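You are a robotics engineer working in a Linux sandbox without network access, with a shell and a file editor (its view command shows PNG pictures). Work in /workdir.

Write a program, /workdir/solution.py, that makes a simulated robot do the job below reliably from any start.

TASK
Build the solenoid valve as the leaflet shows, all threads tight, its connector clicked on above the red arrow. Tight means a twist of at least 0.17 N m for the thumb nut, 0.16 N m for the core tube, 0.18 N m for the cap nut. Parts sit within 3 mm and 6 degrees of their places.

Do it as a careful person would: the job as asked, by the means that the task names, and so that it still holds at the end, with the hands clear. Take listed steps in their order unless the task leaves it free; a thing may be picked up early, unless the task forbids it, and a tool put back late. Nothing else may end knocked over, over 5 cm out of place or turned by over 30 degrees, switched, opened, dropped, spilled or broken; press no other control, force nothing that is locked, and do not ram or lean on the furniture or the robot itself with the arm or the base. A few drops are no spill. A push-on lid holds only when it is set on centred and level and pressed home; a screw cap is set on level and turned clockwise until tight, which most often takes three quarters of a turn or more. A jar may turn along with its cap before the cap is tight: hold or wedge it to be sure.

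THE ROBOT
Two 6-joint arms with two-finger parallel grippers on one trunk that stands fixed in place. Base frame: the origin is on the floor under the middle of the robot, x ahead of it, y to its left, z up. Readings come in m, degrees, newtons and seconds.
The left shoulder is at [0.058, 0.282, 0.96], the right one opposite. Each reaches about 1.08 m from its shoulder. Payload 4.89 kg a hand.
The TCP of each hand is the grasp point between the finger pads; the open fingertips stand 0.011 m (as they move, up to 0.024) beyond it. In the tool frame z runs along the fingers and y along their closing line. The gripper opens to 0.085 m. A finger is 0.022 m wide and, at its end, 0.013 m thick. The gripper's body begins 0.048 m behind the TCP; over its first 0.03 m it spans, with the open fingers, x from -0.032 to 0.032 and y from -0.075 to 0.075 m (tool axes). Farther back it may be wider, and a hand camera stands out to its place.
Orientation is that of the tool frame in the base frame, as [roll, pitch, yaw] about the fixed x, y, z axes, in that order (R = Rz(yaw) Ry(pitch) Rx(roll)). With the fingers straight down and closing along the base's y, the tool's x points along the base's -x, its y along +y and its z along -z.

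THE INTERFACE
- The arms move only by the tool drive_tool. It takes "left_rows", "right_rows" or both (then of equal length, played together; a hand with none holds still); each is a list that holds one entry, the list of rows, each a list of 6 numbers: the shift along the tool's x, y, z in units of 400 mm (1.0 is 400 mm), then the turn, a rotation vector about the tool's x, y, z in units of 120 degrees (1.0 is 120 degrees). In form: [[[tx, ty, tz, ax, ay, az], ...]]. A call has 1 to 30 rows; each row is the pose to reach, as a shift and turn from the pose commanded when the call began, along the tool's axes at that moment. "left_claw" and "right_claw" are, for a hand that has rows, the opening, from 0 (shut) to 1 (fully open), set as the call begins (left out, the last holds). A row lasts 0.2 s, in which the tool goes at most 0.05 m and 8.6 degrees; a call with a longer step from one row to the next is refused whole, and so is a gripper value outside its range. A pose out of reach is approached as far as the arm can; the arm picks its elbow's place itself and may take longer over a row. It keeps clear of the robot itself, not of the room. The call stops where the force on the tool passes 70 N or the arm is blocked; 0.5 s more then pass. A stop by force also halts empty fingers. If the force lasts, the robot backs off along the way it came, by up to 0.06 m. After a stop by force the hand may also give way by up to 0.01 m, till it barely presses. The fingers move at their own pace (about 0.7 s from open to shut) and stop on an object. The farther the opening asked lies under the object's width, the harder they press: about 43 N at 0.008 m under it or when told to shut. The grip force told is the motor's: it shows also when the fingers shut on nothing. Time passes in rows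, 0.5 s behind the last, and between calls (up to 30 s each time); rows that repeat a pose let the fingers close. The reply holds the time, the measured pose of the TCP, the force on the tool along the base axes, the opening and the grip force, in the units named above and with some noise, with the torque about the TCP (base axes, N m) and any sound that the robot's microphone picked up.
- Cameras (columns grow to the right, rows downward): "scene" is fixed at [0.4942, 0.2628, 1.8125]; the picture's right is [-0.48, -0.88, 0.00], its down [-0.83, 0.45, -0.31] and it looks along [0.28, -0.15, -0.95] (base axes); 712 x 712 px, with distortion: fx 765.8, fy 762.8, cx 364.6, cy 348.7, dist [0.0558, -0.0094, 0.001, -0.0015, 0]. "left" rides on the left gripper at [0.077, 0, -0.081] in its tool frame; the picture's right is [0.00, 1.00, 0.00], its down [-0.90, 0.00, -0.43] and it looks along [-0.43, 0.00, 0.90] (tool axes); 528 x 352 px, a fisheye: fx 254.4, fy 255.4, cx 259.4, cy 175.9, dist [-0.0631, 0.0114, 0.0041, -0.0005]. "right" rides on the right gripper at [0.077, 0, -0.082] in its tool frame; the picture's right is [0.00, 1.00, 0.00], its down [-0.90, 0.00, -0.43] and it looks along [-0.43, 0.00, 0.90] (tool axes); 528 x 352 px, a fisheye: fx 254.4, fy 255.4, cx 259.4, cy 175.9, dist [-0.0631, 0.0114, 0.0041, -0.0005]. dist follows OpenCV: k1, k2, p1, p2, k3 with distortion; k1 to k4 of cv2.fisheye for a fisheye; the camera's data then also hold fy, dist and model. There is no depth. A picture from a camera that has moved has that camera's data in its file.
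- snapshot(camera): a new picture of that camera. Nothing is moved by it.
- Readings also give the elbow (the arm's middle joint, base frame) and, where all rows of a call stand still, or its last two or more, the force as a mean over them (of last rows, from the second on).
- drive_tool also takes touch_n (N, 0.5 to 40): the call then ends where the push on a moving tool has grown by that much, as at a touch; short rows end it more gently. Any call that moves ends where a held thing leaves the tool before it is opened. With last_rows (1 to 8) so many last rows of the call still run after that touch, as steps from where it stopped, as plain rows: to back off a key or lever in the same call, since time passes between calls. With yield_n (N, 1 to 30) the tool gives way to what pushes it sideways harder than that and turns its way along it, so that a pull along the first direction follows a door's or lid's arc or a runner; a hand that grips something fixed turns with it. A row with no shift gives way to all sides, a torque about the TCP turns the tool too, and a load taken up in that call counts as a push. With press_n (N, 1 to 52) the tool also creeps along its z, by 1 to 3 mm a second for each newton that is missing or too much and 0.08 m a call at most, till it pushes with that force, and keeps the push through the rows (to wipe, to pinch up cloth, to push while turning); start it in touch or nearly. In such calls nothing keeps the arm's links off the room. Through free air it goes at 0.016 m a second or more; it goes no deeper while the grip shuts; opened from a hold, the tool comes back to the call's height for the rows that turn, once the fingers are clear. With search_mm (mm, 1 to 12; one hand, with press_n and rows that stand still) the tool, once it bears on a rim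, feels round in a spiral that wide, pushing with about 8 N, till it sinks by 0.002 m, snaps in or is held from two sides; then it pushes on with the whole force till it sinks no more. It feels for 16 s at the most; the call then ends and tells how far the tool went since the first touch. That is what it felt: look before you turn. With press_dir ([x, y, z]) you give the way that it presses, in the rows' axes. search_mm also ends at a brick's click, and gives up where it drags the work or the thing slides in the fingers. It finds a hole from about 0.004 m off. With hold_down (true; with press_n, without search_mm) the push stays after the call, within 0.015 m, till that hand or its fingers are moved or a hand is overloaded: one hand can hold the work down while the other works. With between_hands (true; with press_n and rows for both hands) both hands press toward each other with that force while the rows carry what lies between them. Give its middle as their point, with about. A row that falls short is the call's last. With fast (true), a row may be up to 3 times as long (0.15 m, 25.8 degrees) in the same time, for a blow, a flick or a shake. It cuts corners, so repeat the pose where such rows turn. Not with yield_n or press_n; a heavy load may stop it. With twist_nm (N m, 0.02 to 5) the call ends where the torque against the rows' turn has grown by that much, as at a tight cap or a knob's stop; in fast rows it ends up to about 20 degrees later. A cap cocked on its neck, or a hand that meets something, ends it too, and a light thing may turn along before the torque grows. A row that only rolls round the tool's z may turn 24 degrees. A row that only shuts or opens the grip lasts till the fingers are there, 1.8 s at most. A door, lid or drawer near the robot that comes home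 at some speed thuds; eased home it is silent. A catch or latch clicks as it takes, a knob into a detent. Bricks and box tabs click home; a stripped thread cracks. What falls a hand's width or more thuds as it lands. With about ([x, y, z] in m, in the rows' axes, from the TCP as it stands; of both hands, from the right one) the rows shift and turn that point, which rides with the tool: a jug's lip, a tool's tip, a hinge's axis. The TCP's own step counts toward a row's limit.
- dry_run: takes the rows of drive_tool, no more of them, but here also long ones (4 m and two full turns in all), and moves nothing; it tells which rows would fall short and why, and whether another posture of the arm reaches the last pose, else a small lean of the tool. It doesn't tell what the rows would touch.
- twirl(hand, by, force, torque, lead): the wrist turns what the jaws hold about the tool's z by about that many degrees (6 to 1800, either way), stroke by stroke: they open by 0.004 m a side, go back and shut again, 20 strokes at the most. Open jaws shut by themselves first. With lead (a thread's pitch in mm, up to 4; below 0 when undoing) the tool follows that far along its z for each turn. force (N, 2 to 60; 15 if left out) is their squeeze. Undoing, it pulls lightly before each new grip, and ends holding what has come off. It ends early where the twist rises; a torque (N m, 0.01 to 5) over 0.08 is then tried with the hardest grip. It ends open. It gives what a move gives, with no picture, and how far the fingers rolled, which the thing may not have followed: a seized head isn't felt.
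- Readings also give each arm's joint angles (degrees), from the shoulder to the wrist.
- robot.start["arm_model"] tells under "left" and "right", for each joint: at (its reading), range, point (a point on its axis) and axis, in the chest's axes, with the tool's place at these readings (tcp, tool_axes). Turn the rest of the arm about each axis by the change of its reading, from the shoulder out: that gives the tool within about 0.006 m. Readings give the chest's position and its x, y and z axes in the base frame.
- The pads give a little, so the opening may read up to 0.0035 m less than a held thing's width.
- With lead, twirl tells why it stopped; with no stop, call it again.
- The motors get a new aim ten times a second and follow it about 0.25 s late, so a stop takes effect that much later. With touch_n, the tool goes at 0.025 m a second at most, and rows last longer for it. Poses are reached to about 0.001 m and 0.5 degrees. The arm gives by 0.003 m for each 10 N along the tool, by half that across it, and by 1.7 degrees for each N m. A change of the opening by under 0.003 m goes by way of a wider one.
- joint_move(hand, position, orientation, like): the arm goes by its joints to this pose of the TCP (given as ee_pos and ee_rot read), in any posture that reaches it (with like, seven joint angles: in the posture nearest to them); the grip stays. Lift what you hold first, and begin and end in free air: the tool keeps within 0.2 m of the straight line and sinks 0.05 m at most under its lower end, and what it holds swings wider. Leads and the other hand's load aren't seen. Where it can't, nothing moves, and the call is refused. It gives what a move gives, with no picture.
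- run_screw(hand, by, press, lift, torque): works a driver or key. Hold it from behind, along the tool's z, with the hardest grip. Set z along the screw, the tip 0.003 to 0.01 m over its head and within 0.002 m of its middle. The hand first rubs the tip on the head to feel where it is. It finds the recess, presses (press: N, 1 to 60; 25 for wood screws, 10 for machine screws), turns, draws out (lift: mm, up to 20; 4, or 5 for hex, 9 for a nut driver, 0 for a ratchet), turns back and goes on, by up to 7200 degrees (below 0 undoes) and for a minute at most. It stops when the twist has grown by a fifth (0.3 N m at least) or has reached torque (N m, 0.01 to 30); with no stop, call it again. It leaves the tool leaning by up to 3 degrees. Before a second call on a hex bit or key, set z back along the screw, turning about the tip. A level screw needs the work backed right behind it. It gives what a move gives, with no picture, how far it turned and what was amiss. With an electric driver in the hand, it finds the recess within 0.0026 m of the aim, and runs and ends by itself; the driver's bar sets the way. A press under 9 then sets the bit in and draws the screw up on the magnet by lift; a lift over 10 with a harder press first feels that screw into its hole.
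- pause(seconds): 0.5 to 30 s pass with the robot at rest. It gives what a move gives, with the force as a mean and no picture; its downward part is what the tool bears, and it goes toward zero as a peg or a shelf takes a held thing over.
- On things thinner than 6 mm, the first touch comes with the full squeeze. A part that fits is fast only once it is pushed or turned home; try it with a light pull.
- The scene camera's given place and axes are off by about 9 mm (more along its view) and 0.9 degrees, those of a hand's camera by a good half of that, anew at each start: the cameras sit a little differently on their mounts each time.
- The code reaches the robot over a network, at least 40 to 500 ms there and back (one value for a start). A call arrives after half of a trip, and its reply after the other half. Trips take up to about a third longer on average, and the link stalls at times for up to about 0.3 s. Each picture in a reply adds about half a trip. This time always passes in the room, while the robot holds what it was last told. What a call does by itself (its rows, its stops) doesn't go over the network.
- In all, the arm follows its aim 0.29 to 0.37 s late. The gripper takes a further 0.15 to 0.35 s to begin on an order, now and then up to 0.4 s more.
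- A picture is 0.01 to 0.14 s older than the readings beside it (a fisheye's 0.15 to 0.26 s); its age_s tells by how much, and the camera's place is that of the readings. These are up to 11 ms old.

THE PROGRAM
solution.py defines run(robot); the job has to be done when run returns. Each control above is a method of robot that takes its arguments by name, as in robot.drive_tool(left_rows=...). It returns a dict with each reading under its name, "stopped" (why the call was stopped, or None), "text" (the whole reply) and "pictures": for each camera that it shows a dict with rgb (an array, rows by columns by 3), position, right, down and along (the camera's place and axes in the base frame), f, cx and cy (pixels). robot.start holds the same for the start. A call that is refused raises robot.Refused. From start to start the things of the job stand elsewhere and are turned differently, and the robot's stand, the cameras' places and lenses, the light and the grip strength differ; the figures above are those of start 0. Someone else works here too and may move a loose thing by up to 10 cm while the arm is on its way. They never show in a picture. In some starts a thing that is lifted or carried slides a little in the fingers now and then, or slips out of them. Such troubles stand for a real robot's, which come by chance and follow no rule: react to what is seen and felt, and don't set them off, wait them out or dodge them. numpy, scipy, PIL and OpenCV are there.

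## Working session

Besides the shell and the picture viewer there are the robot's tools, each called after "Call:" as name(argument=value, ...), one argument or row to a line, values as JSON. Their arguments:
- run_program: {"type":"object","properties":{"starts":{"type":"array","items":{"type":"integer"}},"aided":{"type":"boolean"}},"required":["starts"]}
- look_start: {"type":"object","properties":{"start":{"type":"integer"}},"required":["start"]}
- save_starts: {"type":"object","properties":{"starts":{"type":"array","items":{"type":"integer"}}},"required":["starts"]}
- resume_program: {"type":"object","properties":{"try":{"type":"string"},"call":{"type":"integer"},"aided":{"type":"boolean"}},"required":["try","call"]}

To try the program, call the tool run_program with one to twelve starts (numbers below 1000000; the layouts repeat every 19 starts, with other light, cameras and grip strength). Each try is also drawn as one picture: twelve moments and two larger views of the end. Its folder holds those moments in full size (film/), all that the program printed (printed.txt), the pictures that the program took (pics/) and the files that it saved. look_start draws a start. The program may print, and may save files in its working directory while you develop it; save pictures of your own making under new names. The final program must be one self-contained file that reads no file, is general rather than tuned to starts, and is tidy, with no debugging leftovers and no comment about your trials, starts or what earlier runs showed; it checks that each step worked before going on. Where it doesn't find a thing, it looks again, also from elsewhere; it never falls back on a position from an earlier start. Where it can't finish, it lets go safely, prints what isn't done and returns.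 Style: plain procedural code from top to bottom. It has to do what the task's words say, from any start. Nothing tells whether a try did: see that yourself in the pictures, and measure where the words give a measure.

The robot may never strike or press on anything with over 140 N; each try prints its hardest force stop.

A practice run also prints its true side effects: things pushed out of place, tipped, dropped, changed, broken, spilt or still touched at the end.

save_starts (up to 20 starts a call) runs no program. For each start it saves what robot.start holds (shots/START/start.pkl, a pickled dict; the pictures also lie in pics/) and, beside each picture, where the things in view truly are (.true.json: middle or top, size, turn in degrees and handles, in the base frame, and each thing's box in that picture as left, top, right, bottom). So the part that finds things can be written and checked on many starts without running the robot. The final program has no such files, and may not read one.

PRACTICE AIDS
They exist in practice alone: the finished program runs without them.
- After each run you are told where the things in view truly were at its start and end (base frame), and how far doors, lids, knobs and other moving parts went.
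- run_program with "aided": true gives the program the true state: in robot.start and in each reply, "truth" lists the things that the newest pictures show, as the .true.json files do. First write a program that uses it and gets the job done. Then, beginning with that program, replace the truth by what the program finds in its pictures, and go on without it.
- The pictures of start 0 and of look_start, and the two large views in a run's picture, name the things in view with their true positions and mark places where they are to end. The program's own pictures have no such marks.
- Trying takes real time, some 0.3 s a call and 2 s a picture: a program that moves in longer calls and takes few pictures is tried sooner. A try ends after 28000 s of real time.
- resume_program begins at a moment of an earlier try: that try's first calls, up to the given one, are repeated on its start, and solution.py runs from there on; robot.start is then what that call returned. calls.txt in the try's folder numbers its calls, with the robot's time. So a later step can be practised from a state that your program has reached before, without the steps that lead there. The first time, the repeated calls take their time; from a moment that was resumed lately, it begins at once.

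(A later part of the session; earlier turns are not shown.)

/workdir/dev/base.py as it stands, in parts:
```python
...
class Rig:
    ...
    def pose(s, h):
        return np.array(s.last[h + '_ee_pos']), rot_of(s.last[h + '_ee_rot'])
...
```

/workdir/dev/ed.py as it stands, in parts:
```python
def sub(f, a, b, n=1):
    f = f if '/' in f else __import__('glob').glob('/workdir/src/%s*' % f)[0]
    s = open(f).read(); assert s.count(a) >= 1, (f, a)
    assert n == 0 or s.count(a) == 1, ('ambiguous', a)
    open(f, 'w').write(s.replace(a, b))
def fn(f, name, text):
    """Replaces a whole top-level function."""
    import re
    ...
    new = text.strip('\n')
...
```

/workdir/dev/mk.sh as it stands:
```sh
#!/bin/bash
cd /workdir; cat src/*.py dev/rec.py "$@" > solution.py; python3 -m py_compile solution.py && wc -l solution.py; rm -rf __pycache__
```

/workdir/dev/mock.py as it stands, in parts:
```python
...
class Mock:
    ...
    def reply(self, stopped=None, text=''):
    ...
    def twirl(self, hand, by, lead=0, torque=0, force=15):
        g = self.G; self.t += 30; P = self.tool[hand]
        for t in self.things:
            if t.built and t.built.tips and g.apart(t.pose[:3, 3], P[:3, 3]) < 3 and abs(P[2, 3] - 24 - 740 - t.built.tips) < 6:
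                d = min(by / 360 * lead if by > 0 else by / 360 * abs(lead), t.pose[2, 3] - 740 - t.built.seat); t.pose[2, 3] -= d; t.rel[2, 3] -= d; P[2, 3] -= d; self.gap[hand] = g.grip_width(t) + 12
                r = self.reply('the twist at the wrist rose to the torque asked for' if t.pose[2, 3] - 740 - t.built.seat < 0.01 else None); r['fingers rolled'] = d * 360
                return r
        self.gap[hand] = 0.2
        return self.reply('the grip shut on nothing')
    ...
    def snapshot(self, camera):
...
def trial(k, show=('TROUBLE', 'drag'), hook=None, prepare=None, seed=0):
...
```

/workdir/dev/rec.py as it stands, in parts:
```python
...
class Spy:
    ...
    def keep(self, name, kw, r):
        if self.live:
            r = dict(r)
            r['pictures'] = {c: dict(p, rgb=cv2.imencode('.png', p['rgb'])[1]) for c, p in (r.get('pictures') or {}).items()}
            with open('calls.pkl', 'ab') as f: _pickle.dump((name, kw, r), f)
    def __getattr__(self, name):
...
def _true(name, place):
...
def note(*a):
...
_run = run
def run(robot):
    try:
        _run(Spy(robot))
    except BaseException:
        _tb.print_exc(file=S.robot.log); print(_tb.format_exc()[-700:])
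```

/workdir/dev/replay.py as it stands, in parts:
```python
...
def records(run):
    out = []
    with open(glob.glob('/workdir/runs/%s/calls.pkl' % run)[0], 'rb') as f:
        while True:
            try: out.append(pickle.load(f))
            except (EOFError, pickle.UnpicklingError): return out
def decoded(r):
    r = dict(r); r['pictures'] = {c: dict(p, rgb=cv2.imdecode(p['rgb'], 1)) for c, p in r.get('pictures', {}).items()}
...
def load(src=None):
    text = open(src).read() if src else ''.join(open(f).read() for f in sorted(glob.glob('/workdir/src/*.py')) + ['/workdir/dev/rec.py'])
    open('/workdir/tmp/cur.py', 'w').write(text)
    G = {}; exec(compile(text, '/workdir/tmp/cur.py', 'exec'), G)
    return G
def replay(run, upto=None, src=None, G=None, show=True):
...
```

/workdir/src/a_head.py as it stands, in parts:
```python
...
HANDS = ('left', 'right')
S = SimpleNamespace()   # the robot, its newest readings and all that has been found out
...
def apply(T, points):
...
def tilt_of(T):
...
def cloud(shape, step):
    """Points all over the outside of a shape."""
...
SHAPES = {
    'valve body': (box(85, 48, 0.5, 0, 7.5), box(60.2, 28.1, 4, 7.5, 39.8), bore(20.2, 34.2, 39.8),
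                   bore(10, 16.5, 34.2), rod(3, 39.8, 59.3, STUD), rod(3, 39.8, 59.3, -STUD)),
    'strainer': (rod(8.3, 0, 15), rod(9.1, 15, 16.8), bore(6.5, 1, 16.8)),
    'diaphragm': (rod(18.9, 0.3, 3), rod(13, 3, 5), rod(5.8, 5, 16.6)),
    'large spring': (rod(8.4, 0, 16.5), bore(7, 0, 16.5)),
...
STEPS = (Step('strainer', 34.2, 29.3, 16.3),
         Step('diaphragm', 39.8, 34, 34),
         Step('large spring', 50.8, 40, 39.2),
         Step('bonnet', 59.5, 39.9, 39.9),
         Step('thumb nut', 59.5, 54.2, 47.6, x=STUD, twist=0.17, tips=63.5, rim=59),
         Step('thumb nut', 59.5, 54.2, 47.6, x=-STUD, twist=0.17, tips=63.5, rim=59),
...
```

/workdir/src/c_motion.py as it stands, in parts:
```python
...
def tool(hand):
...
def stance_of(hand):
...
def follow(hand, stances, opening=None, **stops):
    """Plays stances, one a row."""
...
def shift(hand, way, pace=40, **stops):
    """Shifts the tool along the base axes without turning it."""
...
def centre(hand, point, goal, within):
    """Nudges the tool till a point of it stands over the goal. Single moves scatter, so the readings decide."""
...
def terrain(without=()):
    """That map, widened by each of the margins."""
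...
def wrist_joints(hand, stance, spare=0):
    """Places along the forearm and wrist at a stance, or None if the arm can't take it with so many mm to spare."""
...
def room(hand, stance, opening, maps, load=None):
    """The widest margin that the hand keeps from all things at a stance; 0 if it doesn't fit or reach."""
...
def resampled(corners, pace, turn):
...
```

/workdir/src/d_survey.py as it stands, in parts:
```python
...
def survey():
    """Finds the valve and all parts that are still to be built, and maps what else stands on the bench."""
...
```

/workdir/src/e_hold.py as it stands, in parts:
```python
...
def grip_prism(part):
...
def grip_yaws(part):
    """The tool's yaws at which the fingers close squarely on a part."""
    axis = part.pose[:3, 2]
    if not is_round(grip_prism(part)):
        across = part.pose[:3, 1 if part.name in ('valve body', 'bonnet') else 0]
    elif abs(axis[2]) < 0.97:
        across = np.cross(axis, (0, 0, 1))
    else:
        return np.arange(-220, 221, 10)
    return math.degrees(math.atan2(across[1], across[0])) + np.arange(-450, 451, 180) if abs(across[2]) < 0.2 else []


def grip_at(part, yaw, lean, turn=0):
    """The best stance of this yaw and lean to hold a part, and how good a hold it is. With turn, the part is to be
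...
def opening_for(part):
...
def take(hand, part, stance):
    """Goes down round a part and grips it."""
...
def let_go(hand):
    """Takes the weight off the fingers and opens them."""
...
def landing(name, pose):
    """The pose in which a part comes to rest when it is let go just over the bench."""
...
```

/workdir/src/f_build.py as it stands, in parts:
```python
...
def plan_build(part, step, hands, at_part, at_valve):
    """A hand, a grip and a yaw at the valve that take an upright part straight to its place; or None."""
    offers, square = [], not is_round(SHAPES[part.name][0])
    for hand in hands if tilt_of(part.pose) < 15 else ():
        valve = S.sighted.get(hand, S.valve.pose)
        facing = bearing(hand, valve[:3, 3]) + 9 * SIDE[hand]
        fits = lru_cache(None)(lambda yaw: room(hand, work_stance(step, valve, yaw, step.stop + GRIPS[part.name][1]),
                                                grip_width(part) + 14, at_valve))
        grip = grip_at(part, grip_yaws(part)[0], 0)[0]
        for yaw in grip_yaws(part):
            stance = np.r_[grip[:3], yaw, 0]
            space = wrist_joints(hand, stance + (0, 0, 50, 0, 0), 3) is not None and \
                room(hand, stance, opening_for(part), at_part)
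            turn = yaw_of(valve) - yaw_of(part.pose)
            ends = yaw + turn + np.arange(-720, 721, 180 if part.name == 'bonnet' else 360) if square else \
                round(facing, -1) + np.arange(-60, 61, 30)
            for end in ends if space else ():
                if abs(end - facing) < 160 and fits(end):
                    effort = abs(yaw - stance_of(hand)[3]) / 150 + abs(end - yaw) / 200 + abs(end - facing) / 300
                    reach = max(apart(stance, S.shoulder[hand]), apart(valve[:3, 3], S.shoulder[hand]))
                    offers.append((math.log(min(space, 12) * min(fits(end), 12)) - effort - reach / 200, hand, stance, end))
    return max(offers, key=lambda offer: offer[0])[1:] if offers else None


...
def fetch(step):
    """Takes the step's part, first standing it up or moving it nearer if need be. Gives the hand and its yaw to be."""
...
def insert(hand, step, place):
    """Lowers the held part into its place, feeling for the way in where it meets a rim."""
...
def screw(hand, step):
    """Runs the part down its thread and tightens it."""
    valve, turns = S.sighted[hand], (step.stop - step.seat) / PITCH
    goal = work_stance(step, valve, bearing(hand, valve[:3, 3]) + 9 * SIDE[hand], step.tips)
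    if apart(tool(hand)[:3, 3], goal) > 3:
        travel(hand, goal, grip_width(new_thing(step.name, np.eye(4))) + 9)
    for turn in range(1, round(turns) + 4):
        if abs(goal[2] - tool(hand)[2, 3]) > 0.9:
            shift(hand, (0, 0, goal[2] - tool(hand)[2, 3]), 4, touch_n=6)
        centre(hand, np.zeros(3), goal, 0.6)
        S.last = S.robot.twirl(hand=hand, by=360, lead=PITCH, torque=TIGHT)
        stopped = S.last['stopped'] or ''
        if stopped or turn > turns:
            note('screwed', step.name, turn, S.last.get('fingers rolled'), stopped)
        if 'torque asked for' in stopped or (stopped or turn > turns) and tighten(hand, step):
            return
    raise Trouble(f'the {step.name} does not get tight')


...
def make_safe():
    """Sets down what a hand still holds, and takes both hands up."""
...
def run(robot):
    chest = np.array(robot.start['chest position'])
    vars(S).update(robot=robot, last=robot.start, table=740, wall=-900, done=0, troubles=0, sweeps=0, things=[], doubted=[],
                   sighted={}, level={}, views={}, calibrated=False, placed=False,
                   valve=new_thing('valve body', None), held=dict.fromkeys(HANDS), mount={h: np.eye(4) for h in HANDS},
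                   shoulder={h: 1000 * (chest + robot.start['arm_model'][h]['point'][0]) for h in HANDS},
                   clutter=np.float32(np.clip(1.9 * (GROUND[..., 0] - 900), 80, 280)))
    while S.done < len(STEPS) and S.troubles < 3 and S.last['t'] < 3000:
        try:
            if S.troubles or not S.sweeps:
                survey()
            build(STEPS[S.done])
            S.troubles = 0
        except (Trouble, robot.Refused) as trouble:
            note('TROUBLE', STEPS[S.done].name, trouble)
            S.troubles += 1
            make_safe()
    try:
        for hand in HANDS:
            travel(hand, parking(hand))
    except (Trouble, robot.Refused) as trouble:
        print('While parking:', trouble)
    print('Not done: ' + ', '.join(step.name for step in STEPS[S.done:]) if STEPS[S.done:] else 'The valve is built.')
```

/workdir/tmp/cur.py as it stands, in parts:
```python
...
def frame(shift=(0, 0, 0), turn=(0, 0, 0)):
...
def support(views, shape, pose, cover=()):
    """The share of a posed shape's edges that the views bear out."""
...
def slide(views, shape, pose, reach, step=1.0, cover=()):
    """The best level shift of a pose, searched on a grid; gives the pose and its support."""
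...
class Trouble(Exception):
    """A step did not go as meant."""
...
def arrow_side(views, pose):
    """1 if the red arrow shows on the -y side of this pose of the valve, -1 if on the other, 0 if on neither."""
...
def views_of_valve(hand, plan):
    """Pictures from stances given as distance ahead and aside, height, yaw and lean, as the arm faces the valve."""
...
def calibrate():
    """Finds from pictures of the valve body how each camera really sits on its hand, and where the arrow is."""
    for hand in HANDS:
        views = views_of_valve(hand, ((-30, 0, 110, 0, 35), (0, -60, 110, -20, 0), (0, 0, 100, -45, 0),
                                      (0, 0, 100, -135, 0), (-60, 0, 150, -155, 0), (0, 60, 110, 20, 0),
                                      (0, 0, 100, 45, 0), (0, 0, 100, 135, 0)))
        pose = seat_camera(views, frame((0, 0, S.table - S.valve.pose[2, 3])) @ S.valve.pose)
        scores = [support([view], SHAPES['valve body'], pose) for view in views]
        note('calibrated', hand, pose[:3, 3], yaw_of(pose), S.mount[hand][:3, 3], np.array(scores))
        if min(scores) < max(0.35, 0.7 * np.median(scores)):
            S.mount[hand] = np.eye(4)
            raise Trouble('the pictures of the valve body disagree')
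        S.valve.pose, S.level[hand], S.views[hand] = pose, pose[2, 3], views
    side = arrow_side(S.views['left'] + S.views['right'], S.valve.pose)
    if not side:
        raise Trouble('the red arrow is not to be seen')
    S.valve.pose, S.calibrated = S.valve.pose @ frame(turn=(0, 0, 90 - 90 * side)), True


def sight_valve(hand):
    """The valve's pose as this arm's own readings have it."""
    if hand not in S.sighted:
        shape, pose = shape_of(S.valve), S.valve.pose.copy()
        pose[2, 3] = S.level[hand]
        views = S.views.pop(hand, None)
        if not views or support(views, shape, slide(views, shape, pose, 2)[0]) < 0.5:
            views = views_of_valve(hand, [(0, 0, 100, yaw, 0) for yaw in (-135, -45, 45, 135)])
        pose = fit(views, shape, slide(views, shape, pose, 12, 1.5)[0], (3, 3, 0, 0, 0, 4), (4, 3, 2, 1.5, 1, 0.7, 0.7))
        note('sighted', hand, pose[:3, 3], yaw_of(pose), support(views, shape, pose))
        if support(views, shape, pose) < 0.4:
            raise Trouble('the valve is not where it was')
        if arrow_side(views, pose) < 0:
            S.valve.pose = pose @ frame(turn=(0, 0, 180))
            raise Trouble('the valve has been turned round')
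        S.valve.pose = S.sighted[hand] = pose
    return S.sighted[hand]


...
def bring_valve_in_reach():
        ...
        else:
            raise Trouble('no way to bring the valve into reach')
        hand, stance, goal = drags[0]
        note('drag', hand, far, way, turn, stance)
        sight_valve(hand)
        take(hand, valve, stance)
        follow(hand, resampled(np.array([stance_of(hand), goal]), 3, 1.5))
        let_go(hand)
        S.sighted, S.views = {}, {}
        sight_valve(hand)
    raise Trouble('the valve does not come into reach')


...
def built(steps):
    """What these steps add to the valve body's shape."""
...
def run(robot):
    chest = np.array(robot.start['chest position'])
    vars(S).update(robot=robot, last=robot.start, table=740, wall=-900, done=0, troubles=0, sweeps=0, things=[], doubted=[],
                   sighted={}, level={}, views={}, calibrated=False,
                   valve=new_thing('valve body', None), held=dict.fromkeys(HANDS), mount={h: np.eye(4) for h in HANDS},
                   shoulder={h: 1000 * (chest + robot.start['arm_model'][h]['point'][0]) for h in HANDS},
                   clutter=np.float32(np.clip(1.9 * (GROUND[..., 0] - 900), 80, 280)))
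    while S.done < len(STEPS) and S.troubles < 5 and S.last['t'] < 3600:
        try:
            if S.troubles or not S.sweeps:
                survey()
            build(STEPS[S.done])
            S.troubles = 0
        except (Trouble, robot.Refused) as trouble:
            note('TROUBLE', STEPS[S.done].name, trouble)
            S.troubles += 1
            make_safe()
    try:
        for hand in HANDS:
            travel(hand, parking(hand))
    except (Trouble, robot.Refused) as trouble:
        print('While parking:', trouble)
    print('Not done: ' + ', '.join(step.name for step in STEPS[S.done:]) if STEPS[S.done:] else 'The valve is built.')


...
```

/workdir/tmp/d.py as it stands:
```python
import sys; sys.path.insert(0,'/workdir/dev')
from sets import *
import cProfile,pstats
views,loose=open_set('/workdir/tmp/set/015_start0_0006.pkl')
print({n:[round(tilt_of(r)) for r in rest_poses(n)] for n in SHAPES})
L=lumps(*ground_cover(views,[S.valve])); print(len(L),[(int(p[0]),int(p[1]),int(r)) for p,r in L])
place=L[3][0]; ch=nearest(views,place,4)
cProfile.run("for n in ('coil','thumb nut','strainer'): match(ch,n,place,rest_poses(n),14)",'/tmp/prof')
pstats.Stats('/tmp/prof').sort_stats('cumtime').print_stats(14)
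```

```bash
cd /workdir && cat > tmp/e2.py <<'EOF'
import sys; sys.path.insert(0,'/workdir/dev')
from ed import *
sub('f', """        if abs(goal[2] - tool(hand)[2, 3]) > 0.9:
            shift(hand, (0, 0, goal[2] - tool(hand)[2, 3]), 4, touch_n=6)
        centre(""", """        if tilt_of(tool(hand)) < 179.1:
            follow(hand, [stance_of(hand) * (1, 1, 1, 1, 0)] * 2)
        if abs(goal[2] - tool(hand)[2, 3]) > 0.9:
            shift(hand, (0, 0, goal[2] - tool(hand)[2, 3]), 4, touch_n=6)
        centre(""")
sub('f', """def run(robot):
    chest""", """def begin(robot):
    chest""")
sub('f', """80, 280)))
    while S.done < len(STEPS) and S.troubles < 3 and S.last['t'] < 3000:""", """80, 280)))


def run(robot):
    begin(robot)
    while S.done < len(STEPS) and S.troubles < 4 and S.last['t'] < 3000:""")
sub('dev/rec.py', "open('calls.pkl', 'ab')", "open('calls%02d.pkl' % (self.n // 300), 'ab')")
sub('dev/replay.py', """    with open(glob.glob('/workdir/runs/%s/calls.pkl' % run)[0], 'rb') as f:
        while True:
            try: out.append(pickle.load(f))
            except (EOFError, pickle.UnpicklingError): return out
""", """    for name in sorted(glob.glob('/workdir/runs/%s/calls*.pkl' % run)):
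        with open(name, 'rb') as f:
            while True:
                try: out.append(pickle.load(f))
                except (EOFError, pickle.UnpicklingError): break
    return out
""")
sub('dev/rec.py', "        _tb.print_exc(file=S.robot.log); print(_tb.format_exc()[-700:])", "        _tb.print_exc(file=S.robot.log); print(_tb.format_exc()[-700:])\n    print('# rss', __import__('resource').getrusage(0).ru_maxrss // 1024, 'cpu %.0f' % _time.process_time(), file=S.robot.log)")
EOF
python3 tmp/e2.py
cat > dev/scramble.py <<'EOF'
VALVES = %s
SCRAMBLE = %s
_plain = _run
def topple(name):
    step = [s for s in STEPS if s.name == name][0]
    part = [t for t in S.things if t.name == name][0]
    maps = terrain([part]); offers = []
    for hand in HANDS:
        for yaw in grip_yaws(part):
            for lean in (-45, -35):
                stance, worth = grip_at(part, yaw, lean)
                space = worth > 1 and room(hand, stance, opening_for(part), maps)
                end = stance + (0, 0, 22, 0, 72)
                if space and all(wrist_joints(hand, s, 5) is not None for s in (stance + (0, 0, 40, 0, 0), end)) and room(hand, end, 40, maps) >= 4:
                    offers.append((worth + 3 * math.log(space), hand, stance, end))
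    _, hand, stance, end = max(offers, key=lambda o: o[0])
    take(hand, part, stance)
    shift(hand, (0, 0, 25), 8)
    end[2] = stance[2] + 25
    follow(hand, resampled(np.array([stance_of(hand), end]), 10, 7)[1:])
    low = apply(tool(hand) @ part.in_tool, cloud(SHAPES[name], 3))[:, 2].min() - S.table
    shift(hand, (0, 0, -min(low - 8, tool(hand)[2, 3] - S.table - 33)), 4, touch_n=4)
    let_go(hand); shift(hand, (0, 0, 60), 15)
    part.pose = landing(name, part.pose)
def _run(robot):
    body = [t for t in robot.start['truth'] if t['name'] == 'valve body'][0]
    layout = int(np.argmin([math.dist(body['centre'][:2], v) for v in VALVES]))
    if layout not in SCRAMBLE: return _plain(robot)
    begin(robot); survey()
    for name in SCRAMBLE[layout]:
        try: topple(name)
        except (Trouble, robot.Refused, ValueError, IndexError) as e: note('NOTOPPLE', name, e); make_safe()
    S.troubles = 1
    for name in SCRAMBLE[layout]:
        step = [s for s in STEPS if s.name == name][0]
        for attempt in range(3):
            if S.last['t'] > 2400: return
            try:
                if S.troubles: survey()
                if name == 'thumb nut': S.things = [t for t in S.things if t.name != name] + sorted((t for t in S.things if t.name == name), key=lambda t: -tilt_of(t.pose))[:1]
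                hand, yaw = fetch(step); part = S.held[hand]
                note('STOOD', name, _true(name, part.pose[:3, 3]))
                let_go(hand); S.troubles = 0
                break
            except (Trouble, robot.Refused) as e:
                note('TROUBLE', name, e); S.troubles += 1; make_safe()
EOF
cat > dev/mks.py <<'EOF'
import json, sys
V=[[round(x,3) for x in [t for t in json.load(open('/workdir/shots/%d/pics/000_scene.true.json'%k))['things'] if t['name']=='valve body'][0]['centre'][:2]] for k in range(19)]
open('/workdir/tmp/scr.py','w').write(open('/workdir/dev/scramble.py').read()%(V,sys.argv[1])); print(V)
EOF
python3 dev/mks.py "{0:['plunger','thumb nut','core tube','large spring','connector'],4:['strainer','small spring','thumb nut','plunger','cap nut'],6:['core tube','diaphragm','coil ring','large spring','thumb nut'],7:['connector','coil','strainer','small spring','plunger']}"
cat > tmp/m2.py <<'EOF'
import sys; sys.path.insert(0,'/workdir/dev')
import mock, replay, glob, resource
from mock import *
text=''.join(open(f).read() for f in sorted(glob.glob('/workdir/src/*.py'))+['/workdir/dev/rec.py','/workdir/tmp/scr.py'])
open('/workdir/tmp/cur2.py','w').write(text)
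L=replay.load; replay.load=lambda: L('/workdir/tmp/cur2.py')
def prep(m): m.start['truth']=m.snapshot('left')['truth']
trial(int(sys.argv[1]), ('TROUBLE','drag','NOTOPPLE','STOOD','found','tighten'), prepare=prep)
print(resource.getrusage(0).ru_maxrss//1024)
EOF
export OMP_NUM_THREADS=1; (timeout 560 python3 tmp/m2.py 0 > tmp/o1.txt 2>&1 &  timeout 560 python3 tmp/m2.py 15 > tmp/o2.txt 2>&1; wait); cut -c1-200 tmp/o1.txt | tail -50; cut -c1-200 tmp/o2.txt | grep -v found| tail
```

```text
[[0.775, 0.136], [0.825, 0.127], [0.766, -0.104], [0.8, 0.173], [0.767, 0.079], [0.716, -0.13], [0.817, -0.11], [0.761, -0.136], [0.766, -0.006], [0.712, -0.164], [0.847, -0.052], [0.78, -0.051], [0.727, 0.005], [0.883, -0.017], [0.7, -0.13], [0.87, -0.094], [0.716, -0.051], [0.863, 0.025], [0.811, 0.001]]
Traceback (most recent call last):
  File "/workdir/tmp/m2.py", line 8, in <module>
    trial(int(sys.argv[1]), ('TROUBLE','drag','NOTOPPLE','STOOD','found','tighten'), prepare=prep)
    ~~~~~^^^^^^^^^^^^^^^^^^^^^^^^^^^^^^^^^^^^^^^^^^^^^^^^^^^^^^^^^^^^^^^^^^^^^^^^^^^^^^^^^^^^^^^^^
  File "/workdir/dev/mock.py", line 162, in trial
    G = replay.load(); m = Mock(G, k, seed); m.hook = hook; t0 = time.time()
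                           ~~~~^^^^^^^^^^^^
  File "/workdir/dev/mock.py", line 19, in __init__
    if n in g.SHAPES:
            ^^^^^^^^
AttributeError: 'types.SimpleNamespace' object has no attribute 'SHAPES'
  [239] plan thumb nut restage left [922.   344.84 773.96 -90.     0.  ] None [720.   160.   773.96 -90.     0.  ] 
  [243] plan thumb nut restage left [922.05 344.79 774.68 -90.     0.  ] None [720.   160.   773.96 -90.     0.  ] 
   MOCK [428] dropped connector by 87
  [432] TROUBLE connector the connector does not sit in its place 
  [480] TROUBLE connector the connector has not been seen 
  [528] TROUBLE connector the connector has not been seen 
  [576] TROUBLE connector the connector has not been seen 
Not done: connector
layout 15 built 12 calls 579 t 1868 cpu 365
385
```

```bash
cd /workdir && grep -h "arrow" runs/016*/log.txt | cut -c1-60 | head -30 | paste -sd' ' ; cat > tmp/e3.py <<'EOF'
import sys; sys.path.insert(0,'/workdir/dev')
from ed import *
sub('d', """        S.valve.pose, S.level[hand], S.views[hand] = pose, pose[2, 3], views
    side = arrow_side(S.views['left'] + S.views['right'], S.valve.pose)
    if not side:
        raise Trouble('the red arrow is not to be seen')
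    S.valve.pose, S.calibrated = S.valve.pose @ frame(turn=(0, 0, 90 - 90 * side)), True
""", """        side = arrow_side(views, pose)
        if not side:
            raise Trouble('the red arrow is not to be seen')
        S.valve.pose = S.sighted[hand] = pose @ frame(turn=(0, 0, 90 - 90 * side))
        S.level[hand] = pose[2, 3]
    S.calibrated = True
""")
sub('d', """        views = S.views.pop(hand, None)
        if not views or support(views, shape, slide(views, shape, pose, 2)[0]) < 0.5:
            views = views_of_valve(hand, [(0, 0, 100, yaw, 0) for yaw in (-135, -45, 45, 135)])
""", """        views = views_of_valve(hand, [(0, 0, 100, yaw, 0) for yaw in (-135, -45, 45, 135)])
""")
sub('f', "S.sighted, S.views = {}, {}", "S.sighted = {}")
sub('f', " views={},", "")
sub('dev/mock.py', "                r = self.reply('the twist at", """                if t.name == 'cap nut' and d and t.pose[2, 3] - 740 - t.built.seat < 0.01:
                    c = [c for c in self.things if c.name == 'coil'][0]; c.rel = c.rel @ g.frame(turn=(0, 0, -3.5)); c.pose = self.valve.pose @ c.rel
                r = self.reply('the twist at""")
sub('dev/replay.py', "    open('/workdir/tmp/cur.py', 'w').write(text)\n    G = {}; exec(compile(text, '/workdir/tmp/cur.py', 'exec'), G)", "    name = '/tmp/cur%d.py' % os.getpid(); open(name, 'w').write(text)\n    G = {}; exec(compile(text, name, 'exec'), G)")
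sub('tmp/m2.py', "open('/workdir/tmp/cur2.py','w').write(text)\nL=replay.load; replay.load=lambda: L('/workdir/tmp/cur2.py')", "import os; N='/tmp/m2_%d.py'%os.getpid(); open(N,'w').write(text)\nL=replay.load; replay.load=lambda: L(N)")
EOF
python3 tmp/e3.py; export OMP_NUM_THREADS=1; (timeout 570 python3 tmp/m2.py 0 > tmp/o1.txt 2>&1 &  timeout 570 python3 tmp/m2.py 4 > tmp/o2.txt 2>&1; wait); cut -c1-170 tmp/o1.txt | tail -50; cut -c1-170 tmp/o2.txt | grep -v found| tail -30
```

```text
# [67 150s] arrow 0 1111  # [67 150s] arrow 845 0  # [176 487s] arrow 326 0  # [248 726s] arrow 318 0  # [355 1228s] arrow 334 0  # [402 1396s] arrow 308 0  # [586 2459s] arrow 311 0  # [629 2619s] arrow 289 0  # [81 195s] arrow 0 1234  # [67 151s] arrow 281 0  # [67 151s] arrow 156 0  # [347 1283s] arrow 155 0  # [492 1875s] arrow 146 0  # [67 170s] arrow 410 0  # [78 256s] arrow 263 0  # [223 902s] arrow 150 0  # [67 164s] arrow 609 0  # [67 164s] arrow 269 0  # [82 231s] arrow 153 0  # [91 258s] arrow 279 0  # [315 1676s] arrow 155 0  # [365 1924s] arrow 155 0  # [67 150s] arrow 1208 0  # [67 152s] arrow 589 0  # [67 187s] arrow 0 1291  # [67 187s] arrow 466 0  # [82 274s] arrow 249 0  # [91 315s] arrow 292 0  # [106 372s] arrow 295 0  # [227 774s] arrow 247 0 
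   MOCK [74] dropped plunger by 8
   MOCK [83] dropped thumb nut by 8
   MOCK [86] hand right hits core tube
   MOCK [92] dropped core tube by 8
   MOCK [101] dropped large spring by 8
   MOCK [104] hand right hits connector
   MOCK [110] dropped connector by 8
  [141] plan plunger restage right [ 840.83 -115.86  768.47   90.3    24.  ] None [ 840.11 -121.67  772.75  -89.7   -66.  ] 
  [145] found plunger [840.71 -83.13 747.1 ] -89.1 90 <true [841. -83. 747.] yaw -90 tilt 90>
  [145] plan plunger restage right [ 840.72 -115.88  768.77   90.03   24.  ] None [ 840.01 -121.67  772.75  -89.97  -66.  ] 
  [166] found plunger [840.07 -99.52 740.3 ] 0.0 0 <true [840. -99. 740.] yaw 90 tilt 0>
  [170] STOOD plunger <true [840. -99. 740.] yaw 90 tilt 0> 
  [171] plan thumb nut restage left [ 749.46  341.61  768.16 -130.59   24.  ] None [ 753.85  292.83  769.22 -130.59  -36.56] 
  [176] found thumb nut [736.13 325.74 745.83] 50.5 61 <true [736. 326. 746.] yaw 50 tilt 61>
  [176] plan thumb nut restage left [ 746.17  337.94  766.01 -129.48    0.  ] None [746.24 307.57 763.68  50.52 -60.56] 
  [197] found thumb nut [739.88 299.82 740.25] 0.0 0 <true [740. 300. 740.] yaw -130 tilt 0>
  [201] STOOD thumb nut <true [740. 300. 740.] yaw -130 tilt 0> 
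  [202] plan core tube restage right [ 887.69 -293.5   767.84   89.76   36.  ] None [ 686.04 -111.86  783.09  149.76  -62.31] 
  [207] found core tube [ 887.9  -248.48  758.37] 90.0 98 <true [ 888. -249.  758.] yaw 90 tilt 98>
  [207] plan core tube restage right [ 887.9  -293.44  768.13   89.99   36.  ] None [ 686.01 -111.92  783.09  149.99  -62.31] 
  [219] found core tube [ 700.55 -119.93  740.25] 0.0 0 <true [ 701. -120.  740.] yaw -30 tilt 0>
  [223] STOOD core tube <true [ 701. -120.  740.] yaw -30 tilt 0> 
  [224] plan large spring restage left [ 788.17  415.85  768.42 -130.12   24.  ] None [ 916.48  340.29  761.41 -100.12  -66.  ] 
  [229] found large spring [774.59 399.71 748.65] -125.5 90 <true [775. 400. 748.] yaw 50 tilt 90>
  [229] plan large spring restage left [ 788.1   415.79  768.68 -130.04   24.  ] None [ 916.51  340.28  761.41 -100.04  -66.  ] 
  [240] found large spring [919.94 360.24 740.25] 0.0 0 <true [920. 360. 740.] yaw 80 tilt 0>
  [244] STOOD large spring <true [919. 361. 740.] yaw 80 tilt 0> 
  [245] TROUBLE connector no way to take hold of the connector 
  [288] found connector [ 669.39 -302.14  753.  ] -142.2 90 <true [ 669. -302.  753.] yaw 88 tilt 90>
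  [288] TROUBLE connector no way to take hold of the connector 
  [332] found connector [ 669.47 -302.13  753.  ] -147.8 90 <true [ 669. -302.  753.] yaw 88 tilt 90>
  [332] TROUBLE connector no way to take hold of the connector 
layout 0 built 0 calls 333 t 677 cpu 185
331
   MOCK [75] dropped strainer by 9
   MOCK [84] dropped small spring by 10
   MOCK [92] hand right hits valve body
   MOCK [93] dropped thumb nut by 8
   MOCK [103] dropped plunger by 8
   MOCK [111] dropped cap nut by 8
  [159] STOOD strainer <true [735. 323. 748.] yaw 180 tilt 87> 
  [160] plan small spring restage right [ 758.6  -352.26  767.86  139.61   12.  ] None [ 753.48 -321.71  761.87  109.61  -64.95] 
  [165] plan small spring restage right [ 745.28 -340.97  767.96  -40.23   12.  ] None [ 760.08 -320.59  761.87   89.77  -64.95] 
  [189] STOOD small spring <true [ 760. -340.  740.] yaw -90 tilt 0> 
  [199] STOOD thumb nut <true [651. 166. 740.] yaw 169 tilt 0> 
  [200] plan plunger restage left [660.27 106.58 768.47 -49.92  24.  ] None [ 652.62   79.63  772.75 -109.92  -66.  ] 
  [205] plan plunger restage left [660.24 106.55 768.6  -50.03  24.  ] None [ 652.58   79.64  772.75 -110.03  -66.  ] 
   MOCK [210] hand left hits thumb nut
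  [220] STOOD plunger <true [661. 100. 740.] yaw 70 tilt 0> 
  [221] plan cap nut restage left [ 686.4   -95.09  766.59 -150.29    6.  ] None [ 711.02 -105.12  761.77 -150.29  -64.12] 
  [226] plan cap nut restage left [ 686.21  -95.01  766.73 -149.73    6.  ] None [ 711.08 -105.21  761.77 -149.73  -64.12] 
  [242] STOOD cap nut <true [ 720. -100.  740.] yaw 30 tilt 0> 
layout 4 built 0 calls 243 t 484 cpu 114
313
```

```bash
cd /workdir && cat > tmp/e4.py <<'EOF'
import sys; sys.path.insert(0,'/workdir/dev')
from ed import *
fn('e', 'grip_width', '''
def grip_axis(part):
    """Which of its axes, x or y, the fingers close along on a square part."""
    axis = int(part.name in ('valve body', 'bonnet'))
    return axis if abs(part.pose[2, axis]) < 0.2 else 1 - axis


def grip_width(part):
    return 2 * grip_prism(part)[2 + grip_axis(part)]
''')
sub('e', "across = part.pose[:3, 1 if part.name in ('valve body', 'bonnet') else 0]", "across = part.pose[:3, grip_axis(part)]")
EOF
python3 tmp/e4.py; export OMP_NUM_THREADS=1; (timeout 570 python3 tmp/m2.py 7 > tmp/o1.txt 2>&1 &  timeout 570 python3 tmp/m2.py 17 > tmp/o2.txt 2>&1; wait); cut -c1-170 tmp/o1.txt | grep -v found| tail -30; cut -c1-170 tmp/o2.txt | grep -v found| tail -30; dev/mk.sh tmp/scr.py
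```

```text
  [67] NOTOPPLE connector max() iterable argument is empty 
   MOCK [76] dropped coil by 8
   MOCK [84] dropped strainer by 10
   MOCK [93] dropped small spring by 10
   MOCK [101] dropped plunger by 8
  [149] STOOD connector <true [ 894. -158.  740.] yaw 56 tilt 0> 
  [150] plan coil restage left [708.49  94.37 766.35  83.79  24.  ] None [730.46 123.23 776.75  83.79 -66.  ] 
  [155] plan coil restage left [708.43  94.41 766.6   83.92  24.  ] None [730.45 123.26 776.75  83.92 -66.  ] 
   MOCK [157] hand left hits coil
  [171] STOOD coil <true [730. 118. 740.] yaw -96 tilt 0> 
  [172] plan strainer restage left [789.03 176.38 767.8   71.71  12.  ] None [805.26 195.92 763.42  71.71 -63.  ] 
  [178] plan strainer restage left [788.64 176.46 768.06  70.11  12.  ] None [805.7  195.77 763.42  70.11 -63.  ] 
  [202] STOOD strainer <true [800. 179. 740.] yaw -110 tilt 0> 
  [203] plan small spring restage right [ 719.99 -318.01  767.86   30.01   12.  ] None [ 769.7  -403.18  761.87   60.01  -64.95] 
  [208] plan small spring restage right [ 719.88 -318.17  767.98   30.11   12.  ] None [ 769.67 -403.17  761.87   60.11  -64.95] 
  [220] plan small spring restage right [ 756.65 -424.8   766.22   59.51    0.  ] None [ 768.24 -406.01  762.32   59.51  -66.52] 
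  [231] plan small spring restage right [ 757.02 -424.75  766.22   59.24    0.  ] None [ 768.31 -406.05  762.32   59.24  -66.52] 
  [242] plan small spring restage right [ 757.42 -424.53  766.22   59.36    0.  ] None [ 768.28 -406.03  762.32   59.36  -66.52] 
  [253] plan small spring restage right [ 764.68 -412.26  767.98 -120.25   12.  ] None [ 769.78 -403.23  761.87   59.75  -64.95] 
  [260] TROUBLE small spring the small spring can not be brought to the valve 
  [308] STOOD small spring <true [ 761. -420.  740.] yaw -120 tilt 0> 
  [309] plan plunger restage left [ 623.81 -313.62  768.47  -99.94   24.  ] None [ 698.66 -276.26  772.75 -189.94  -66.  ] 
   MOCK [312] hands near each other
  [315] plan plunger restage left [ 623.62 -313.73  768.72 -100.1    24.  ] None [ 699.63 -287.37  772.75 -160.1   -66.  ] 
  [322] TROUBLE plunger no free way for the left hand 
  [370] STOOD plunger <true [ 721. -280.  740.] yaw 20 tilt 0> 
layout 7 built 0 calls 371 t 736 cpu 189
336
  [67] drag left 40 140 0 [862.91  24.92 773.2  -21.01   0.  ] 
  [251] plan core tube restage right [ 708.95 -397.9   789.19    0.      0.  ] None [ 720.   -160.    789.19    0.      0.  ] 
  [256] plan core tube restage right [ 709.03 -397.94  789.6   -30.      0.  ] None [ 720.   -160.    789.19  -30.      0.  ] 
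  [289] plan coil restage right [ 903.91 -179.73  776.97  -99.18    0.  ] None [781.6  -70.08 776.97 -99.18   0.  ] 
  [294] plan coil restage right [ 904.14 -179.92  777.38  -99.01    0.  ] None [781.57 -70.08 776.97 -99.01   0.  ] 
  [320] plan coil ring restage right [ 835.92 -261.14  765.19 -150.      0.  ] None [ 720.   -160.    765.19 -150.      0.  ] 
  [325] plan coil ring restage right [ 835.87 -261.17  765.6  -110.      0.  ] None [ 720.   -160.    765.19 -110.      0.  ] 
  [351] plan cap nut restage right [ 911.86 -381.92  765.77  -60.      0.  ] None [ 720.   -160.    765.77  -60.      0.  ] 
  [356] plan cap nut restage right [ 911.97 -381.94  766.18  -30.      0.  ] None [ 720.   -160.    765.77  -30.      0.  ] 
  [400] plan connector restage right [ 817.5  -172.62  775.89  -84.55    0.  ] None [ 739.79 -137.76  775.89  -84.55    0.  ] 
  [405] plan connector restage right [ 817.51 -172.71  776.29  -84.05    0.  ] None [ 739.77 -137.76  775.89  -84.05    0.  ] 
The valve is built.
layout 17 built 13 calls 434 t 1575 cpu 164
316
1605 solution.py
```

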